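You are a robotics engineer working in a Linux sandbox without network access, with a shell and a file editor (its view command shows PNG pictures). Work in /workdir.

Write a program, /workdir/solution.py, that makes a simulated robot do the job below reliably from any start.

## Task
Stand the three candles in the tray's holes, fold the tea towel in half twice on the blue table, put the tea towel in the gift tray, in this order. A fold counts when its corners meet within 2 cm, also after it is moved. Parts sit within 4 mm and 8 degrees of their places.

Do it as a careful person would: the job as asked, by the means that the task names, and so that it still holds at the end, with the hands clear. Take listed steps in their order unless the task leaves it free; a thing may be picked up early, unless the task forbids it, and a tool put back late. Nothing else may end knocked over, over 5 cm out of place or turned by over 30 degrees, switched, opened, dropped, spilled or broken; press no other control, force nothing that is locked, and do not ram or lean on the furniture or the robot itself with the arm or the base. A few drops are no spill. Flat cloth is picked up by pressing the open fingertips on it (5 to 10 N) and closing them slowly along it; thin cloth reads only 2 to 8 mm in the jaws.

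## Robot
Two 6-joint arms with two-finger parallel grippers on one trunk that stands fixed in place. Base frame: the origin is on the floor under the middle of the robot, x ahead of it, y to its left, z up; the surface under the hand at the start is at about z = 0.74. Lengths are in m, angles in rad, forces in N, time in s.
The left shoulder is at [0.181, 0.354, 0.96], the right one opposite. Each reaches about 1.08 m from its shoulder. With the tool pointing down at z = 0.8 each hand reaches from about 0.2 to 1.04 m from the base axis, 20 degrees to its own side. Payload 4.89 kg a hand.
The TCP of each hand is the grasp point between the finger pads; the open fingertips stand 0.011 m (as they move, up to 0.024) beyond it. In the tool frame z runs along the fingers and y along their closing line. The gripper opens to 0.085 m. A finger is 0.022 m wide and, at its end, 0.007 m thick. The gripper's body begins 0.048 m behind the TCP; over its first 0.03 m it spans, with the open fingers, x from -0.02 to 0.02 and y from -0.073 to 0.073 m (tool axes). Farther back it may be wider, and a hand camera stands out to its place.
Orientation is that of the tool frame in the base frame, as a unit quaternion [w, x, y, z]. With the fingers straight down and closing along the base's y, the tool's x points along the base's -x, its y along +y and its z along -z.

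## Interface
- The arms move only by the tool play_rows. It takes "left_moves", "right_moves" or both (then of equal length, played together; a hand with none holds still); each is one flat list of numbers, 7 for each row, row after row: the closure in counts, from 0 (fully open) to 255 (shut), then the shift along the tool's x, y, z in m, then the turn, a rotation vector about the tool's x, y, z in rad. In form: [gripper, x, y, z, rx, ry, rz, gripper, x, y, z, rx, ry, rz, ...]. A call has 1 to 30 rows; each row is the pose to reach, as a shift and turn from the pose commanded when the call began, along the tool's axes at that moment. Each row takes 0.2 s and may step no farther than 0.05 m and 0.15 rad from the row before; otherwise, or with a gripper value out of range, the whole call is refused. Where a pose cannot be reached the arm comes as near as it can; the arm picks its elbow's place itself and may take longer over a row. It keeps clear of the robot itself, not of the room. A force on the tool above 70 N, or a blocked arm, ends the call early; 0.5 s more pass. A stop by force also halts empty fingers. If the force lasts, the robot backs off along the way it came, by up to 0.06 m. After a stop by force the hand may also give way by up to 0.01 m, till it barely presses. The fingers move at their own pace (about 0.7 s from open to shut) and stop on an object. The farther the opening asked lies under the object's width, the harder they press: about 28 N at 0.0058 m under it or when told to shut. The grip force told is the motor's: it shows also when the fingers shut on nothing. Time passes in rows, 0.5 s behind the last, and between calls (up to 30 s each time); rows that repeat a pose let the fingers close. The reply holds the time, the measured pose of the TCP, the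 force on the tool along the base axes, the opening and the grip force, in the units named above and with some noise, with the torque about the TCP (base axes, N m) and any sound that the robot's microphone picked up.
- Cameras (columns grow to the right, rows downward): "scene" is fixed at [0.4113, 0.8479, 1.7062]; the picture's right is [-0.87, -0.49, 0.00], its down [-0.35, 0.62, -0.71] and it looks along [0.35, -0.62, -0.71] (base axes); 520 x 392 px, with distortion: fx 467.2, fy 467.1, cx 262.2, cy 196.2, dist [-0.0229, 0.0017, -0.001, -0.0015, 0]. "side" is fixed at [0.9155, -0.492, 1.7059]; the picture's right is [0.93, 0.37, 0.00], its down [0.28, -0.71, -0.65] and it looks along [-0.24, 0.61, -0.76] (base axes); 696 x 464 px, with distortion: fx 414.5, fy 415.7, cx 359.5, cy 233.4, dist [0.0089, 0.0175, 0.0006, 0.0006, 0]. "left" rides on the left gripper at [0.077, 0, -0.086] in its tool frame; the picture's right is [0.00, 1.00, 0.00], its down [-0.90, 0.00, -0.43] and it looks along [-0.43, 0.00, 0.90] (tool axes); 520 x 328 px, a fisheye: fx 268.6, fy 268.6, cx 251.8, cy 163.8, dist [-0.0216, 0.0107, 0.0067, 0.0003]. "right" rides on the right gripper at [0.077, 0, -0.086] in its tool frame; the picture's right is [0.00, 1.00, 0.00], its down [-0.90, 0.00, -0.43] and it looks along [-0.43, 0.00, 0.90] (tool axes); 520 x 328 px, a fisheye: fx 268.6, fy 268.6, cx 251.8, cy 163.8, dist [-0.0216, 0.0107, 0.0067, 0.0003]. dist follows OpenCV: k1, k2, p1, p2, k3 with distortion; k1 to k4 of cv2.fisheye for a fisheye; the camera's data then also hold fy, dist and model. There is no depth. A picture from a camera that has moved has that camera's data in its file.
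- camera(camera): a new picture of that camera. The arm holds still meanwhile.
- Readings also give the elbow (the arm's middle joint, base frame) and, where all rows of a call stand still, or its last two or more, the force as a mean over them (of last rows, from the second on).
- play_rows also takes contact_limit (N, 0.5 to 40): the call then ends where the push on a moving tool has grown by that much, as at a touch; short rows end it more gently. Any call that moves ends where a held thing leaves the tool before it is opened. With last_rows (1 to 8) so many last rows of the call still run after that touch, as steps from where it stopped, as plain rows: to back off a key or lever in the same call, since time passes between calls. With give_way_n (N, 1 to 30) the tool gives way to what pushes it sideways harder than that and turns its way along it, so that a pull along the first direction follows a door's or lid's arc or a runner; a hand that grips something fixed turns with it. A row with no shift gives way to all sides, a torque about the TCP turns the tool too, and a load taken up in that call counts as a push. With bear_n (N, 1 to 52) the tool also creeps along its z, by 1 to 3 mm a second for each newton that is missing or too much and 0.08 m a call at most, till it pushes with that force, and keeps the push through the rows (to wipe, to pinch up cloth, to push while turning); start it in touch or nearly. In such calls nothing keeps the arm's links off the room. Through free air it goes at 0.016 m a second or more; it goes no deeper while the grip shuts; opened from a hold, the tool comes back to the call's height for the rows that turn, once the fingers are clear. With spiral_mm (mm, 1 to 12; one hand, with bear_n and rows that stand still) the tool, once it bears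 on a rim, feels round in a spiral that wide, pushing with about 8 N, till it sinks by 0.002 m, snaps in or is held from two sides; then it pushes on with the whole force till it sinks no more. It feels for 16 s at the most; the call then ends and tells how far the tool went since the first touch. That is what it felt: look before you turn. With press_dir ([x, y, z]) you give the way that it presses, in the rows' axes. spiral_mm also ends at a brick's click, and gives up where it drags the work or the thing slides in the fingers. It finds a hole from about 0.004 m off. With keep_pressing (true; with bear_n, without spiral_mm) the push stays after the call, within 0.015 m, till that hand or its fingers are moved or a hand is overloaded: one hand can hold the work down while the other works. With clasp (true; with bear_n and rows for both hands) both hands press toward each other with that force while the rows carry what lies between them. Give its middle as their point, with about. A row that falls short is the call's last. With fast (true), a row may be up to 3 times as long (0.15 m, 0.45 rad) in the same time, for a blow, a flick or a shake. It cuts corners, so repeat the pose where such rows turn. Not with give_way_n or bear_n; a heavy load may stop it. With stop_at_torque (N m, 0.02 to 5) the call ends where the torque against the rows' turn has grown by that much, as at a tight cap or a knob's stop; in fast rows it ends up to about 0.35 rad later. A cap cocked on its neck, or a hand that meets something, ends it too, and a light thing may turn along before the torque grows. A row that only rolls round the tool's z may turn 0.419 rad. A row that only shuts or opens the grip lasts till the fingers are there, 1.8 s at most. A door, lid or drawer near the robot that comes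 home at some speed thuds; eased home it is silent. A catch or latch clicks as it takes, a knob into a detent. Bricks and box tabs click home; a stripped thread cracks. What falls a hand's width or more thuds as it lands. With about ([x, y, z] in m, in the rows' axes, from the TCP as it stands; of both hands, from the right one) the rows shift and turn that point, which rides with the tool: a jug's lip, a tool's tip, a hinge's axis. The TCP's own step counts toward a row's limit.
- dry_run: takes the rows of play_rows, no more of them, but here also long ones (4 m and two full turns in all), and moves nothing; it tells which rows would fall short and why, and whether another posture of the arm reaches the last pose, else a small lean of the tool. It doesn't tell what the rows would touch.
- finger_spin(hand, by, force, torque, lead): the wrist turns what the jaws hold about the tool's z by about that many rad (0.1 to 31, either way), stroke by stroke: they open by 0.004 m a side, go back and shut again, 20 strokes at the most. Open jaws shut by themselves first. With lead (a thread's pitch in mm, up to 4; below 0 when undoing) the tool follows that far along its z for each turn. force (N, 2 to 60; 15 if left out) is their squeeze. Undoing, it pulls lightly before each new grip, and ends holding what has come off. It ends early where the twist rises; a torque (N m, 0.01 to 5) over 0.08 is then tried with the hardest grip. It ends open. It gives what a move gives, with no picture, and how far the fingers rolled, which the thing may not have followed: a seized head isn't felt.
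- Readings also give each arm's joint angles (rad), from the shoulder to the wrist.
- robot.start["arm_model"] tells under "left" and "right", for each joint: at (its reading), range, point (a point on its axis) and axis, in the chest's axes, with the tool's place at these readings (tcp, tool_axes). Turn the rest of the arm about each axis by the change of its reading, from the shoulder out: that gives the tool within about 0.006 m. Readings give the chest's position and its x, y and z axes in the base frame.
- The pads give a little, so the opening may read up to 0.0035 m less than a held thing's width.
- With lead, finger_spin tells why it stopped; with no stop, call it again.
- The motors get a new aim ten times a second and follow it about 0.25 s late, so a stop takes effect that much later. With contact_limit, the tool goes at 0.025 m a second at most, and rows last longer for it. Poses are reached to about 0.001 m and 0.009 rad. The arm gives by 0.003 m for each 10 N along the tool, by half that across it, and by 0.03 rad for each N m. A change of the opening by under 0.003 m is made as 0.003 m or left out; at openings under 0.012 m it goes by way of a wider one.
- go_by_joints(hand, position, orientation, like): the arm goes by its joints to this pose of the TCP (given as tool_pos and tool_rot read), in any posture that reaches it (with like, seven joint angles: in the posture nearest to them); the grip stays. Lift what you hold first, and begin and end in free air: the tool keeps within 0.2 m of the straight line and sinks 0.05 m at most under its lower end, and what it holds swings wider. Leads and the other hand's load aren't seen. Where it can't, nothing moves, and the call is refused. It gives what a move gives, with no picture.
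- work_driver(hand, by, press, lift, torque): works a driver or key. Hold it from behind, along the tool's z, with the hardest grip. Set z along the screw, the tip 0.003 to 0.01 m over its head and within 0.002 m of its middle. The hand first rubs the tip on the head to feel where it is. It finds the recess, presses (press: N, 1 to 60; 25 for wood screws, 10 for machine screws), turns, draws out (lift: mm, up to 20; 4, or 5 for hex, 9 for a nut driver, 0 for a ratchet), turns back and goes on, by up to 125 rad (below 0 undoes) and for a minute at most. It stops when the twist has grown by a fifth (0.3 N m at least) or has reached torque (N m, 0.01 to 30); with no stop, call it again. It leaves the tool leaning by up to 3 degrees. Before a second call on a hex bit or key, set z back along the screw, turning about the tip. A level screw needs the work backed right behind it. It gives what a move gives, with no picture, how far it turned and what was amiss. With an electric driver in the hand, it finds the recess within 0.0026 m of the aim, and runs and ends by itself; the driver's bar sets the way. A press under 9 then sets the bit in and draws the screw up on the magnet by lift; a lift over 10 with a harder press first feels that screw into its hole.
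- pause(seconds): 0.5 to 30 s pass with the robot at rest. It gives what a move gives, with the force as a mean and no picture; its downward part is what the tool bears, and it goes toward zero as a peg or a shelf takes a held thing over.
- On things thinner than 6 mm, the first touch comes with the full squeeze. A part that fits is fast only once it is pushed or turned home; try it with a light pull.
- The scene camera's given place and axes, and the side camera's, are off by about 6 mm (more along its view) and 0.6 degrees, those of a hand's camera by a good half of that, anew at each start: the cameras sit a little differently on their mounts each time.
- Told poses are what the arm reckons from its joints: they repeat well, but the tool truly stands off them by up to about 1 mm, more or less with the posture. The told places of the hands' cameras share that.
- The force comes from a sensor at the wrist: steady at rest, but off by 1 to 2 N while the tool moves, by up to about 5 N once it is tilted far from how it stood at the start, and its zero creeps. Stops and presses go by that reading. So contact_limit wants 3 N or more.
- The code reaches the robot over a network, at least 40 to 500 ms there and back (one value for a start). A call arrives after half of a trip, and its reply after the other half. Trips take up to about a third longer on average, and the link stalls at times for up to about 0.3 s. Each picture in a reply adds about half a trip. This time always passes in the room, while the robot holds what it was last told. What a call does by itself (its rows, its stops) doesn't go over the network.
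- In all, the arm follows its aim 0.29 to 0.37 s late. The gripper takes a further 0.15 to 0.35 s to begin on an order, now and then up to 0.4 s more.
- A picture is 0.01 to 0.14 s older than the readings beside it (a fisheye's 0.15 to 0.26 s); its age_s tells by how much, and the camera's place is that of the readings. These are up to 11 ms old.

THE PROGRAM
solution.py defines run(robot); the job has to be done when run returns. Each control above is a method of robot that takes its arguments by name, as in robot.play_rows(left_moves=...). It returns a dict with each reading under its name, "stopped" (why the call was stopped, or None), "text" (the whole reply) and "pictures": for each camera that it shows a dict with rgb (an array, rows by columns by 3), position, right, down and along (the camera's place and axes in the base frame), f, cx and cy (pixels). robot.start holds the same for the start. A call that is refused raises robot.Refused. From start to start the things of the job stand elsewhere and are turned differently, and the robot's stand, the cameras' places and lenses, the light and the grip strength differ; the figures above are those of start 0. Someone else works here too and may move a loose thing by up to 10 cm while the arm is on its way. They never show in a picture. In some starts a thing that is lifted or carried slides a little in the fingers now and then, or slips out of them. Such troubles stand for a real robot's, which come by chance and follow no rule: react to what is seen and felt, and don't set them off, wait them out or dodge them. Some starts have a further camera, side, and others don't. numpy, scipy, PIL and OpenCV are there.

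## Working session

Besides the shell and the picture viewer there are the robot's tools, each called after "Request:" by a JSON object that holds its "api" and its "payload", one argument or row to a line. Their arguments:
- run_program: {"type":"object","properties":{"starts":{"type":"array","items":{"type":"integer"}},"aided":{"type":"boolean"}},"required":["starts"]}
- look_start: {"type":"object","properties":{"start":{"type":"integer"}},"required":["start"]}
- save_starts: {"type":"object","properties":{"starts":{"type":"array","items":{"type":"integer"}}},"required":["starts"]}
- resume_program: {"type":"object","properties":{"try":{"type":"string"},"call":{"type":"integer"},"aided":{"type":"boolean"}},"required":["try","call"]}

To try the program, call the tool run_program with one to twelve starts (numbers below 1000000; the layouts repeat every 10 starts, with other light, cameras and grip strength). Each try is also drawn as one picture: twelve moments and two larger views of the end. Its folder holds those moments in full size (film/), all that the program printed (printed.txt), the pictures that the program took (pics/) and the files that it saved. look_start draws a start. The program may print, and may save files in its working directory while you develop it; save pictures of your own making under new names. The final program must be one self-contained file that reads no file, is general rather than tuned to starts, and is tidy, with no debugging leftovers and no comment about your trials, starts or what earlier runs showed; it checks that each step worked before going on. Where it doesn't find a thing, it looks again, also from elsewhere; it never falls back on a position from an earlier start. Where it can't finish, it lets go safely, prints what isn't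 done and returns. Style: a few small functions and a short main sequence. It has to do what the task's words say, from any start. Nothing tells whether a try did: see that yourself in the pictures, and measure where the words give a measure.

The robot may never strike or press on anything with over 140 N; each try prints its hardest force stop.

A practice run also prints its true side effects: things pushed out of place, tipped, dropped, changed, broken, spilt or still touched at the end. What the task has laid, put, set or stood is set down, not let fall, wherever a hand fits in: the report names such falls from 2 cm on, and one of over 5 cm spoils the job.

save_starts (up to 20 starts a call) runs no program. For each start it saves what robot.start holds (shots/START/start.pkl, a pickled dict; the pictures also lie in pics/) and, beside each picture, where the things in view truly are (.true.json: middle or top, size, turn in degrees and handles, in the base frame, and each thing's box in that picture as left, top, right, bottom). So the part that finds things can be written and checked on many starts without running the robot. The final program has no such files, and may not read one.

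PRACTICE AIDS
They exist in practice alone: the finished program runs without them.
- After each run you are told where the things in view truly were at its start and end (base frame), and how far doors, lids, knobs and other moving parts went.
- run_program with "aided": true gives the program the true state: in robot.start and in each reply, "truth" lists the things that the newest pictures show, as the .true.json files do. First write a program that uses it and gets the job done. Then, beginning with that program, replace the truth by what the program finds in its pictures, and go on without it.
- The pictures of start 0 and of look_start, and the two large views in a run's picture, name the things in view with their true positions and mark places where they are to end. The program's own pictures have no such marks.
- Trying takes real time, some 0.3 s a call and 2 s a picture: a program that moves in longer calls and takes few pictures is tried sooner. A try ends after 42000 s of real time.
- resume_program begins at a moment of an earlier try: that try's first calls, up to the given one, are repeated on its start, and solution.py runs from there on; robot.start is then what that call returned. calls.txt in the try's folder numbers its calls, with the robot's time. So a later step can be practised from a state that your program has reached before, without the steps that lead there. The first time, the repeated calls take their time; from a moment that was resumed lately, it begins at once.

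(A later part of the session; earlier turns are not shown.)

```bash
cd /workdir; ls; wc -l src/*.py exp.py devhead.py; cat build.sh; cat src/core.py
```

```text
brief.py
build.sh
dev.py
dev2.py
devhead.py
exp.py
exp_013.py
exp_017.py
exp_030.py
exp_m.py
exp_probe.py
exp_r1.py
exp_r10.py
exp_r11.py
exp_r12.py
exp_r2.py
exp_r3.py
exp_r4.py
exp_r5.py
exp_r6.py
exp_r7.py
exp_r8.py
exp_r9.py
fold2.py
kin_check.py
lg.sh
mkscenes.py
mock.py
mock2.py
mock3.py
mock4.py
mock5.py
mont.py
old
pics
rig.py
runs
scenes.py
shots
sim
solution.py
src
src_011
src_013
src_017
src_024
src_029
src_030
src_034
stages.py
start0
t1.py
t10.py
t11.py
t12.py
t13.py
t14.py
t15.py
t16.py
t17.py
t18.py
t19.py
t2.py
t20.py
t21.py
t22.py
t23.py
t24.py
t25.py
t26.py
t27.py
t28.py
t29.py
t3.py
t30.py
t31.py
t32.py
t33.py
t34.py
t35.py
t36.py
t37.py
t38.py
t39.py
t4.py
t40.py
t41.py
t42.py
t43.py
t44.py
t45.py
t46.py
t47.py
t48.py
t5.py
t50.py
t6.py
t7.py
t8.py
t9.py
  334 src/candles.py
  236 src/core.py
  339 src/fold.py
  180 src/scene.py
  296 src/towel.py
  146 src/towelsee.py
  112 src/view.py
   53 exp.py
   58 devhead.py
 1754 total
#!/bin/bash
cd /workdir; cat src/core.py src/view.py src/scene.py src/candles.py src/towelsee.py src/towel.py src/fold.py "$@" > solution.py; python3 -c "import runpy; runpy.run_path('solution.py')"
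import time, pickle
import contextlib
import itertools
import re

import cv2
import numpy as np
from scipy import ndimage, optimize, spatial
from scipy.spatial.transform import Rotation
np.set_printoptions(precision=4, suppress=True)

HANDS = ("left", "right")
OTHER = {"left": "right", "right": "left"}
SIDE = {"left": 1, "right": -1}
TABLE_Z = 0.74
JAW_SPAN = 0.085
CAMERA_MOUNT = np.array([0.077, 0.0, -0.086])
WRIST_OFFSET = 0.134  # from the plane in which the arm bends, towards the other arm


def unit(v):
    return np.asarray(v, float) / np.linalg.norm(v)


def wrap(angle, period=2 * np.pi):
    return (angle + period / 2) % period - period / 2


def heading(v):
    return np.arctan2(v[1], v[0])


def towards(angle):
    return np.array([np.cos(angle), np.sin(angle)])


def across(v):
    return np.array([-v[1], v[0]])


def pose_at(place, yaw, tilt=0.0, roll=0.0):
    """The fingers close at right angles to the direction yaw; they lean towards it by tilt and to its left by roll."""
    return np.array([*place, yaw, tilt, roll])


def axes(pose):
    return Rotation.from_euler("ZXY", [pose[3], pose[5], np.pi - pose[4]]).as_matrix()


def arm_base(hand):
    return np.array([0.06, 0.42 * SIDE[hand], 0.96])


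def bearing(hand, xy):
    return heading(np.asarray(xy)[:2] - arm_base(hand)[:2])


def distance_to(hand, xy):
    return np.linalg.norm(np.asarray(xy)[..., :2] - arm_base(hand)[:2], axis=-1)


def near_bearing(hand, xy, yaw, period=2 * np.pi):
    """The same direction (or line, with a period of pi) as yaw, with the wrist turned least."""
    return bearing(hand, xy) + wrap(yaw - bearing(hand, xy), period)


def swing(hand, xy):
    """The direction in which the arm stretches when its wrist is above xy."""
    x, y = np.moveaxis(xy[..., :2] - arm_base(hand)[:2], -1, 0)
    return np.arctan2(y, x) + SIDE[hand] * np.arcsin(np.minimum(WRIST_OFFSET / np.hypot(x, y), 1))


def spare_reach(hand, pose):
    """How far the arm is from being stretched out or doubled up; negative where it can't take the pose."""
    tool = axes(pose)
    wrist = pose[:3] - 0.242 * tool[:, 2]
    normal = np.append(across(towards(swing(hand, wrist))), 0)
    link = np.cross(tool[:, 2], normal)
    roll = np.arctan2(normal @ tool[:, 0], normal @ tool[:, 1])
    if abs(roll) > 2.95 or np.linalg.norm(link) < 0.3:
        return -1.0
    forearm_end = wrist - 0.1 * unit(link) - arm_base(hand)
    return min(0.817 - np.sqrt(max(forearm_end @ forearm_end - WRIST_OFFSET ** 2, 0)), distance_to(hand, wrist) - 0.25)


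def arm_gap(places):
    """How far the arms keep apart, seen from above, with the hands at these places; negative where they cross."""
    gaps = []
    for hand in HANDS:
        x, y = np.moveaxis(places[OTHER[hand]][..., :2] - places[hand][..., :2], -1, 0)
        cos, sin = towards(swing(hand, places[hand]))
        gaps.append(np.where(x * cos + y * sin > 0, np.hypot(x, y), SIDE[hand] * (x * sin - y * cos)))
    return np.minimum(*gaps)


def within_reach(hand, pose, spare=0.008):
    """This pose, drawn in towards the shoulder as far as the arm's reach needs."""
    inwards = np.r_[-towards(bearing(hand, pose)), 0, 0, 0, 0]
    nearer = (pose + shift * inwards for shift in np.arange(0, 0.3, 0.004))
    return next((near for near in nearer if spare_reach(hand, near) > spare), pose)


def rest_pose(hand, direction=0.0):
    """Out of the other arm's way: in this direction from the hand's own shoulder, or straight ahead of it."""
    direction = SIDE[hand] * max(SIDE[hand] * direction, 0.1)
    return pose_at((*(arm_base(hand)[:2] + 0.5 * towards(direction)), TABLE_Z + 0.3), direction)


class Stuck(Exception):
    """An empty hand didn't get to where it was sent."""


def in_rows(paths, speed):
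    """Cuts the hands' paths, which have equally many poses, into steps that a row can take."""
    steps = np.abs(np.diff(list(paths.values()), axis=1))
    turns = np.hypot(steps[..., 3] + steps[..., 4], steps[..., 5])
    cost = np.maximum(np.linalg.norm(steps[..., :3], axis=2) / (0.2 * speed), turns / 0.147)
    counts = np.maximum(np.ceil(cost.max(axis=0) - 1e-6), 1).astype(int)
    return {hand: np.vstack([path[0], *(np.linspace(a, b, n + 1)[1:] for a, b, n in zip(path, path[1:], counts))])
            for hand, path in paths.items()}


class Arms:
    """Moves the hands along straight lines and keeps the newest readings."""

    def __init__(self, robot):
        self.robot, self.readings = robot, robot.start
        self.aim = {hand: self.pose(hand) for hand in HANDS}
        self.jaws = {hand: (0.0 if self.readings[hand + "_grip_force"] > 8 else min(self.width(hand), JAW_SPAN)) for hand in HANDS}
        self.commanded = {hand: self.frame(hand) for hand in HANDS}
        self.t0 = time.time()
        self.truth = robot.start.get("truth")
        self.calls = 0
        self.tag = ""
        self.rest = {hand: rest_pose(hand) for hand in HANDS}
        self.mount = {}

    def frame(self, hand):
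        w, x, y, z = self.readings[hand + "_tool_rot"]
        return np.array(self.readings[hand + "_tool_pos"]), Rotation.from_quat([x, y, z, w]).as_matrix()

    def pose(self, hand):
        place, tool = self.frame(hand)
        yaw, roll, pitch = Rotation.from_matrix(tool).as_euler("ZXY")
        return pose_at(place, near_bearing(hand, place, yaw), wrap(np.pi - pitch), roll)

    def width(self, hand):
        return self.readings[hand + "_grip_width"]

    def force(self, hand):
        return np.array(self.readings.get(hand + "_mean force", self.readings[hand + "_wrist_force"]))

    def play(self, rows, **options):
        """rows: for each hand a list of (pose, opening). Returns why the call stopped, if it did."""
        moves = {}
        for hand, steps in rows.items():
            place, tool = self.commanded[hand]
            moves[hand + "_moves"] = [
                float(number) for pose, opening in steps
                for number in (round(255 * (1 - opening / JAW_SPAN)), *(tool.T @ (pose[:3] - place)),
                               *Rotation.from_matrix(tool.T @ axes(pose)).as_rotvec())]
        self.readings = self.robot.play_rows(**moves, **options)
        self.calls += 1
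        for hand, steps in rows.items():
            self.aim[hand], self.jaws[hand] = steps[-1]
            self.commanded[hand] = self.aim[hand][:3], axes(self.aim[hand])
            place, tool = self.frame(hand)
            off = np.linalg.norm(place - self.aim[hand][:3])
            if off > 0.0012 or np.abs(tool - self.commanded[hand][1]).max() > 0.008:
                self.aim[hand], self.commanded[hand] = self.pose(hand), (place, tool)
            if not options and (off > 0.012 or self.readings["stopped"]):  # dev
                self.log(f"SHORT {off:.3f} " + self.text()[:400], hand)  # dev
        return self.readings["stopped"]

    def move(self, paths, speed=0.24, jaws=None, cloth=False, **options):
        """Takes each hand through its poses, all in step; jaws: openings to take on the way.
        With cloth, it goes on where the robot stops for a lost load: one layer reads like none."""
        legs = max(map(len, paths.values()))
        paths = in_rows({hand: [self.aim[hand], *path] + [path[-1]] * (legs - len(path)) for hand, path in paths.items()}, speed)
        paths = in_rows({hand: [path[0], *(within_reach(hand, pose, 0) for pose in path[1:])] for hand, path in paths.items()}, speed)
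        opening = {**self.jaws, **(jaws or {})}
        rows = {hand: [(pose, opening[hand]) for pose in path[1:]] for hand, path in paths.items()}
        for first in range(0, max(map(len, rows.values())), 30):
            stopped = self.play({hand: steps[first:first + 30] for hand, steps in rows.items()}, **options)
            if stopped and cloth and "left the tool" in stopped:
                done = first + int(re.search(r"row (\d+)", self.readings["text"])[1])
                rest = {hand: [pose for pose, _ in steps[min(done, len(steps) - 1):]] for hand, steps in rows.items()}
                return self.move(rest, speed, jaws, cloth, **options)
            if stopped:
                return stopped
        return None

    def grip(self, openings, rows=1, **options):
        """Brings the jaws to these openings in so many rows."""
        return self.play({hand: [(self.aim[hand], w) for w in np.linspace(self.jaws[hand], opening, rows + 1)[1:]]
                          for hand, opening in openings.items()}, **options)

    def look(self, hand):
        """A new view from this hand's camera; the first one also finds how the camera sits on its mount."""
        reply = self.robot.camera(camera=hand)
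        picture, (place, tool) = reply["pictures"][hand], self.frame(hand)
        if hand not in self.mount and self.width(hand) > 0.08:
            error, clarity = mount_error(View(picture), place, tool, self.width(hand))
            if clarity > 0.5:
                self.mount[hand] = error
        view = View(picture, tool @ self.mount.get(hand, np.zeros(3)))
        view.hide_fingers(place, tool, self.width(hand))
        self.calls += 1  # dev
        self.truth = reply.get("truth") or self.truth  # dev
        ok, png = cv2.imencode(".png", picture["rgb"])  # dev
        with open("views.pkl", "ab") as f:  # dev
            pickle.dump(dict(call=self.calls, hand=hand, pic={**picture, "rgb": png}, shift=view.position - picture["position"], truth=reply.get("truth"), poses={h: self.pose(h) for h in HANDS}, widths={h: self.width(h) for h in HANDS}, tag=self.tag), f)  # dev
        return view

    def text(self):
        return " | ".join(l for l in self.readings["text"].split("\n") if not l.startswith(("left", "right", "chest", "clock")))

    def thing(self, name):
        return [x for x in self.truth if x["name"] == name]

    def log(self, msg="", *hands):
        l = self.readings
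        with open("log.txt", "a") as f:
            print(f"#{self.calls} [{time.time()-self.t0:.0f}s clk {l['clock']:.1f}] {msg}", *(f"{h[0]}:{np.round(self.pose(h),3)} w={l[h+'_grip_width']:.4f} F={np.round(self.force(h),1)}" for h in hands), file=f)


def view_pose(hand, target, distance, yaw=None, slant=0.2, offset=0.2):
    """The steepest reachable pose whose camera has the target in the clear part of its picture."""
    yaw = bearing(hand, target) if yaw is None else yaw
    for slant in np.arange(slant, 1.2, 0.05):
        pose = pose_at(target, yaw, slant - offset)
        sight = np.array([*(np.sin(slant) * towards(yaw)), -np.cos(slant)])
        pose[:3] = target - distance * sight - axes(pose) @ CAMERA_MOUNT
        if spare_reach(hand, pose) > 0.02:
            return pose
    return None
```

```bash
cd /workdir; cat src/fold.py
```

```text
PACKET_LENGTH, PACKET_WIDTH = TOWEL_LENGTH / 2, TOWEL_WIDTH / 2
OVERHANG = 0.018  # how far an edge of the cloth juts out beyond the table's when it is taken: more would hang down
INSET = 0.03  # how far inside the table's edge it is brought before that
TAIL = 0.3  # about where the trailing edge comes to lie, as a share of the length that is folded
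SKEW = 0.005  # the first fold is made this much askew: its inner layer is left too long by the second
SETBACK = 0.008  # the second fold is made this much short: its upper half creeps forward when the packet is turned over

# Places of the fingertips: v, height, and lean towards v; from an edge of the cloth, the last two ways in the tray's frame.
OVERLOOK, PRESSING, POISED, NIP = (0.04, 0.13, 0), (0.055, 0.002, 0), (-0.06, 0.11, 0.5), (0.002, 0.002, 0.9)
UP_WAY = [(0, 0.03, 0.9), (0.09, 0.2, 0.9), (0.09, 0.31, 0.7)]
DOWN_WAY = [(-0.3, 0.31, 0.5), (-0.41, 0.31, 0.5), (-0.41, 0.225, 0.5), (-0.3, 0.19, 0.3), (-0.2, 0.11, 0.1), (-0.12, 0.04, 0),
            (-0.095, 0.017, -0.1)]
OFF_WAY = [(-0.085, 0.03, -0.05), (-0.085, 0.1, 0)]


class Hold(Frame):
    """A frame at an edge of the cloth, v into it. spots: the u of each hand; tilt: how far it points towards the other."""

    def __init__(self, frame, spots, tilt=0.0):
        super().__init__(frame.origin, frame.deep)
        self.spots, self.tilt = spots, tilt

    def on(self, frame, v=0.0):
        return Hold(Frame(frame.at(0, v), frame.deep), self.spots, self.tilt)

    def pose(self, hand, v, height, lean):
        """The shut fingertips at this place, closing along v, and leaning as nearly so as the arm allows; or None."""
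        place, yaw = self.at(self.spots[hand], v), self.yaw - SIDE[hand] * np.pi / 2
        leans = sorted(np.arange(-10, 14) / 10, key=lambda other: abs(other - lean))
        poses = (tip_pose(place, height, yaw, self.tilt, SIDE[hand] * other) for other in leans)
        return next((pose for pose in poses if spare_reach(hand, pose) > 0.006), None)

    def reaches(self, *point):
        return all(self.pose(hand, *point) is not None for hand in self.spots)

    def poses(self, v, height, lean):
        """Those of all hands, drawn in as far as either arm needs."""
        for nearer in np.arange(v, v - 0.2, -0.005):
            if self.reaches(nearer, height, lean):
                return {hand: self.pose(hand, nearer, height, lean) for hand in self.spots}
        raise Stuck

    def follow(self, arms, way, speed=0.2):
        stages = [self.poses(*point) for point in way]
        arms.move({hand: [stage[hand] for stage in stages] for hand in self.spots}, speed, cloth=True)


def folding_way(length, over_edge=True):
    """Outwards with the hanging cloth till more than half of it lies, and back low towards its trailing edge.
    That is swept back by the table's edge, or else by its top."""
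    free, tail, far = length - 0.017, TAIL * length, 0.835 * length
    sweep = ([(-0.06, 0.7 * free, 0.6), (0.45 * free, 0.7 * free, 0.9)] if over_edge
             else [(tail - 0.1, free + 0.025, 0.6), (tail + 0.03, free - 0.02, 0.9)])
    return [*sweep, (0.62 * length, 0.8 * free, 0.9), (far, 0.55 * free, 0.9), (far, 0.37 * free, 0.9), (tail + 0.105, 0.055, 0.3)]


def best_hold(scene, holds, way, width, covered):
    """The hold whose way the arms follow best, of those that have room for cloth this wide over this range of v."""
    def roomy(hold):
        place = hold.at(*np.meshgrid(np.linspace(-width / 2, width / 2, 5), np.linspace(*covered, 5)))
        return min(free_margin(scene, place).min(), edge_margin(scene, place).min()) > 0.01

    def strain(hold):
        poses = [(hand, hold.pose(hand, *point), point[2]) for point in way for hand in HANDS]
        return (sum(2 if pose is None else (SIDE[hand] * pose[5] - lean) ** 2 for hand, pose, lean in poses)
                + max(distance_to(hand, hold.at(spot, 0.3)) for hand, spot in hold.spots.items()))

    return min(list(filter(roomy, holds)) or holds, key=strain)


def find_brink(scene, length, width, spots, tilt):
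    """The hold on the table's near edge for folding cloth of this size."""
    holds = [Hold(Frame(scene.table.at(u, 0), scene.table.deep), spots, tilt) for u in np.arange(-0.4, 0.41, 0.02)]
    return best_hold(scene, holds, [NIP] * 3 + folding_way(length), width, (0.03, 0.4))


def find_bed(scene, brink, length, width):
    """The hold from which the cloth is laid: the brink, or one aslant where an arm doesn't reach far enough from there."""
    if brink.reaches(0.74 * length, 0.37 * length, 0.9):
        return brink
    holds = [brink.on(Frame(brink.at(u, v), towards(brink.yaw + turn)), -TAIL * length)
             for u in np.arange(-0.2, 0.11, 0.05) for v in (0.13, 0.16) for turn in (-1.2, -1, -0.8, 0.8, 1, 1.2)]
    return best_hold(scene, holds, folding_way(length, False), width, (TAIL * length - 0.03, 0.85 * length))


def between(start, goal):
    """Frames that lead from one to the other."""
    turn = wrap(goal.yaw - start.yaw)
    return [Frame(start.origin + share * (goal.origin - start.origin), towards(start.yaw + share * turn))
            for share in np.linspace(0, 1, 2 + int(8 * abs(turn)))]


def slide(arms, way):
    """Presses the shut fingertips on the cloth at the way's first poses and draws it along the table through the others."""
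    press_on(arms, way[0], 0)
    down = {hand: np.r_[0, 0, arms.aim[hand][2] - pose[2] - 0.001, 0, 0, 0] for hand, pose in way[0].items()}
    arms.move({hand: [poses[hand] + down[hand] for poses in (*way, way[-1])] for hand in down}, 0.12)
    arms.log("slid", *down)  # dev
    arms.move({hand: [within_reach(hand, raised(arms.aim[hand], arms.aim[hand][2] + 0.04))] for hand in down})


def draw_to(arms, edge, goal):
    """Slides the cloth by this edge till that lies at the goal."""
    slide(arms, [goal.on(frame).poses(*PRESSING) for frame in between(edge, goal)])


def turn_strip(arms, end, goal, far_hand):
    """Swings the strip round by both its ends till this one lies at the goal."""
    u = -0.03 * SIDE[far_hand]
    far = next((v for v in np.arange(0.44, 0.26, -0.02) if distance_to(far_hand, goal.at(u, v)) < 1.08), 0.26)
    spots = {far_hand: (u, far), OTHER[far_hand]: (-u, PRESSING[0])}
    slide(arms, [{hand: reach_tip(hand, frame.at(*spot), PRESSING[1], near_bearing(hand, goal.origin, goal.yaw) + wrap(frame.yaw - goal.yaw), least=0.45)
                  for hand, spot in spots.items()} for frame in between(end, goal)])


def sight_corner(view, place, long, short):
    """Where a corner of the towel lies near this place, from its two stripes and its long edge; None if they don't show."""
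    def mean(image, shifts, along, inside):
        a, b = np.meshgrid(along, inside)
        marks = place + np.outer(a, long) + np.outer(b, short)
        return view.sample(image, at_height(marks + shifts[:, None], CLOTH_Z + 0.002)).mean(axis=1)

    def likeness(shifts):
        stripes, gaps = (mean(red, shifts, np.add.outer(STRIPES, (-off, off)), np.arange(0.002, 0.03, 0.004)) for off in (0.0015, 0.006))
        outside, inside = (mean(blue, shifts, np.arange(0.01, 0.06, 0.01), sign * np.array([0.001, 0.003, 0.007])) for sign in (-1, 1))
        return np.clip((stripes - gaps) / 0.3, 0.01, None) ** 0.5 * (outside - inside)

    red, blue = view.excess("r", "g"), view.blue()
    shift, clarity = best_shift(likeness, 2, 0.06, 41)
    view.dev = np.round(1000 * shift @ np.array([long, short]).T).astype(int).tolist(), round(float(clarity), 2)  # dev
    return place + shift if clarity > 0.4 else None


def sight_edge(views, guess, width, anchor):
    """This hold, moved on to the edge whose corners show near it; None if they don't. anchor: the hand at a true corner."""
    corners = {}
    for hand, view in views.items():
        sides = -SIDE[hand] * guess.left, guess.deep
        corners[hand] = sight_corner(view, guess.at(SIDE[hand] * width / 2, 0), *sides[::1 if width > TOWEL_WIDTH else -1])
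    if any(corner is None for corner in corners.values()):
        return None
    span = corners["left"] - corners["right"]
    views["left"].span = np.linalg.norm(span)  # dev
    if abs(np.linalg.norm(span) - width) > 0.018:
        return None
    return guess.on(Frame(corners[anchor] - SIDE[anchor] * width / 2 * unit(span), -across(span)))


def mend_table(table, views):
    """Moves the table's frame on to its near edge, as that shows under these cameras."""
    errors = []
    for view in views:
        u, offsets = table.uv(view.position)[0], np.arange(-0.0145, 0.015, 0.001)
        blue = view.sample(view.blue(), at_height(table.at(*np.meshgrid(u + np.linspace(-0.06, 0.06, 13), offsets)), TABLE_Z)) > 0.5
        errors += list(offsets[blue.argmax(axis=0)][blue.any(axis=0) & ~blue[0]] - 0.0005)
    table.origin = table.at(0, np.median(errors or [0]))


def nip(arms, brink):
    """Brings the lower fingers up under the jutting edge and shuts the upper ones on it. Returns how thick it is in each hand."""
    def pose(hand, opening, back=0.0, down=0.0):
        shut = brink.poses(NIP[0] - back, NIP[1] - down, NIP[2])[hand]
        tool = axes(shut)
        return shut + np.r_[tool @ (0, np.sign(tool[2, 1]) * opening / 2, finger_retreat(opening)), 0, 0, 0]

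    go(arms, brink.poses(*POISED))
    arms.move({hand: [pose(hand, JAW_SPAN, *off) for off in ((0.045, 0.036), (0.006, 0.036), (0.006, 0.036), (0.006, 0.005))] for hand in brink.spots})
    arms.play({hand: [(pose(hand, share * JAW_SPAN, 0.006 * share, 0.005 * share), max(share - 0.2, 0.2) * JAW_SPAN) for share in (1, 0.8, 0.6, 0.4, 0.2, 0)]
               + [(pose(hand, 0), 0)] * 2 for hand in brink.spots})
    arms.log("nipped " + " ".join(f"{arms.readings[hand + '_grip_force']:.0f}N" for hand in brink.spots), *brink.spots)  # dev
    return [arms.width(hand) for hand in brink.spots]


def withdraw(arms, hold, v, height):
    """Opens the fingers a little and draws them back off the edge that they hold at this place."""
    arms.grip(dict.fromkeys(hold.spots, 0.016), 2)
    hold.follow(arms, [(v - 0.04, height + 0.002, 0.9), (v - 0.05, 0.06, 0.8)], 0.1)


def jut_out(arms, scene, edge, brink, width, anchor):
    """Looks closely at this edge and slides it out over the table's. Returns the hold there, or None."""
    go(arms, brink.on(edge).poses(*OVERLOOK))
    arms.tag = "over"  # dev
    views = {hand: arms.look(hand) for hand in HANDS}
    mend_table(scene.table, views.values())
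    brink = brink.on(brink, brink.uv(scene.table.origin)[1])
    guess = edge  # dev
    edge = sight_edge(views, brink.on(edge), width, anchor)
    report(arms, f"over {[v.dev for v in views.values()]} span {getattr(views['left'], 'span', 0):.3f} table {1000 * brink.uv(views['left'].position)[1]:.0f}", edge or guess)  # dev
    if edge:
        draw_to(arms, edge, brink.on(brink, -OVERHANG))
    return edge and brink


def lay_half(arms, scene, brink, length, width, anchor):
    """Lifts the cloth till it hangs and lays its lower half down. Returns the hold at the trailing edge, and whether that was seen."""
    bed, free = find_bed(scene, brink, length, width), length - 0.017
    guess = bed.on(bed, TAIL * length)
    brink.follow(arms, [(-0.012, 0.05, 0.9), (-0.04, 0.6 * free, 0.6)], 0.24)
    for attempt in range(2):
        if attempt:
            guess.follow(arms, [(0.05, 0.6 * free, 0.6), (0, free + 0.02, 0.4)], 0.24)
        brink.follow(arms, [(-0.08, free + 0.02, 0.4)], 0.24)
        snap(arms, "hang", brink)  # dev
        bed.follow(arms, folding_way(length, bed is brink))
        arms.tag = "tail"  # dev
        views = {hand: arms.look(hand) for hand in HANDS}
        tail = sight_edge(views, guess, width, anchor)
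        report(arms, f"tail {[v.dev for v in views.values()]} span {getattr(views['left'], 'span', 0):.3f} bed {np.degrees(bed.yaw - brink.yaw):.0f}", tail or guess)  # dev
        if tail:
            return tail, True
    return guess, False


def set_down(arms, place, height):
    """Lays the held edge down at this place."""
    bite = OVERHANG + NIP[0]
    place.follow(arms, [(bite + 0.035, height + 0.012, 0.8), (bite, height, 0.9)], 0.12)
    arms.log("placed", *HANDS)  # dev
    withdraw(arms, place, bite, height)


def long_brink(scene):
    return find_brink(scene, TOWEL_WIDTH, TOWEL_LENGTH, {hand: SIDE[hand] * (TOWEL_LENGTH / 2 - 0.02) for hand in HANDS}, 0)


def short_brink(scene):
    """The hold for the second fold, and the hand that has the corners in it: the one that reaches out over the table best."""
    brinks = {anchor: find_brink(scene, TOWEL_LENGTH, PACKET_WIDTH + 0.1, {
        hand: SIDE[hand] * (PACKET_WIDTH / 2 - (0.018 if hand == anchor else 0.034)) for hand in HANDS}, 0.3) for anchor in HANDS}
    anchor = min(HANDS, key=lambda hand: distance_to(hand, brinks[hand].at(0, 0.34)))
    return brinks[anchor], anchor


def depth_at(cloth, edge, u):
    """How far the cloth reaches from its straight edge at this place."""
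    return 0.02 + cloth.extent(edge.at(u, 0.02), edge.deep)


def handy_edge(scene, cloth, brink):
    """The straight long edge of the open towel that the hands can best slide to the brink, or None."""
    def handy(edge):
        places = {hand: edge.at(u, PRESSING[0]) for hand, u in brink.spots.items()}
        return (edge.deep @ brink.deep > -0.2 and depth_at(cloth, edge, 0) > 0.2 and brink.on(edge).reaches(*PRESSING)
                and arm_gap(places) > 0.2 and all(free_margin(scene, place) > -0.02 for place in places.values()))

    return max(filter(handy, cloth.straight_edges()), key=lambda edge: edge.deep @ brink.deep, default=None)


def fold_lengthwise(arms, scene, edge, brink, anchor):
    """Takes this long edge to the other one. Returns where they meet, or None."""
    if edge.deep @ brink.deep < 0.97 or not 0.02 < brink.uv(edge.origin)[1] < 0.15:
        draw_to(arms, edge, brink.on(brink, INSET))
        edge = brink.on(brink, INSET)
    if not (brink := jut_out(arms, scene, edge, brink, TOWEL_LENGTH, "right")):
        return None
    thickness = nip(arms, brink)
    tail, seen = lay_half(arms, scene, brink, TOWEL_WIDTH, TOWEL_LENGTH, "right")
    if not seen or max(thickness) > 0.0022:
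        set_down(arms, tail.on(tail, 0.07), 0.009)
        return None
    skew = SKEW * SIDE[anchor]
    set_down(arms, tail.on(Frame(tail.at(skew, 0), tail.deep - skew / PACKET_WIDTH * tail.left)), 0.009)
    return tail


def near_edge(cloth, guess, width):
    """A frame at the middle of the folded towel's straight edge, which lies near this one."""
    left, right = (guess.at(u, 0.05 - cloth.extent(guess.at(u, 0.05), -guess.deep)) for u in (width / 2 - 0.035, 0.035 - width / 2))
    edge = Frame((left + right) / 2, across(right - left))
    left, right = (cloth.extent(edge.at(0, 0.05), sign * edge.left) for sign in (1, -1))
    return Frame(edge.at((left - right) / 2, 0), edge.deep)


def see_strip(arms, scene, tail):
    """The open edge of the towel that was folded once here; None if its layers don't match."""
    targets = {hand: at_height(tail.at(0.17 * SIDE[hand], 0.09), TABLE_Z) for hand in HANDS}
    arms.tag = "strip"  # dev
    cloth = Cloth(scene, look_at(arms, targets, 0.36, slant=0.15, offset=0.2))
    if cloth.share < 0.4:
        return None
    edge = near_edge(cloth, tail, TOWEL_LENGTH)
    depths = np.array([depth_at(cloth, edge, u) for u in (-0.21, -0.15, -0.07, 0.07, 0.15, 0.21)])
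    length = 2 * cloth.extent(edge.at(0, 0.05), edge.left)
    report(arms, "strip", tail)  # dev
    arms.log(f"STRIP depths {np.round(1000 * depths).astype(int).tolist()} length {length:.3f} corners {[round(float(k.likeness), 2) for k in cloth.corners]}")  # dev
    return edge if 0.165 < depths.min() and depths.max() < 0.187 and 0.488 < length < 0.508 else None


def fold_across(arms, scene, strip, brink, anchor):
    """Turns one end of the strip to the table's edge and takes it to the other end. Returns where they meet, or None."""
    end = Frame(strip.at(-SIDE[anchor] * TOWEL_LENGTH / 2, PACKET_WIDTH / 2), SIDE[anchor] * strip.left)
    turn_strip(arms, end, brink.on(brink, INSET), anchor)
    if not (brink := jut_out(arms, scene, brink.on(brink, INSET), brink, PACKET_WIDTH, anchor)):
        return None
    nip(arms, brink)
    tail, seen = lay_half(arms, scene, brink, TOWEL_LENGTH, PACKET_WIDTH, anchor)
    set_down(arms, tail.on(tail, SETBACK if seen else 0.07), 0.012)
    return tail if seen else None


def see_packet(arms, scene, frame, v):
    """The towel as it shows from straight above this place."""
    return Cloth(scene, look_at(arms, {"right": at_height(frame.at(0, v), TABLE_Z)}, 0.36, frame.yaw, 0.0, 0.2))


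def packet_misfit(cloth):
    """Roughly how far the layers of the twice folded towel are out of line, from the size of its outline."""
    if not 0.2 < cloth.share < 0.34:
        return np.inf
    _, _, length, width = bounding_box(cloth.points)
    cloth.dev = f"box {1000 * length:.0f} x {1000 * width:.0f} fill {len(cloth.points) * cloth.STEP ** 2 / length / width:.3f}"  # dev
    return 2 * np.hypot(max(length - PACKET_LENGTH - 0.004, 0), max(width - PACKET_WIDTH - 0.002, 0))


def take_packet(arms, scene, end, brink, anchor):
    """Slides the packet's open end out over the table's edge and lifts it by that. Returns the hold, or None."""
    brink = brink.on(brink, brink.uv(scene.table.origin)[1])
    draw_to(arms, end, brink.on(brink, -OVERHANG - 0.009))
    side_look(arms, "slid", brink)  # dev
    arms.tag = "holes"  # dev
    sight_holes(arms, scene)
    hold = Hold(brink, {"right": 0.016 * SIDE[anchor]})
    if nip(arms, hold)[0] < 0.003:
        withdraw(arms, hold, *NIP[:2])
        return None
    hold.follow(arms, UP_WAY, 0.15)
    return hold


def lay_in_tray(arms, hold):
    """Draws the hanging packet over the tray's near rim, so that it lies down turned over."""
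    hold.follow(arms, DOWN_WAY, 0.15)
    arms.log("laid", "right")  # dev
    side_look(arms, "held", hold)  # dev
    arms.grip({"right": 0.022})
    hold.follow(arms, OFF_WAY, 0.1)
```

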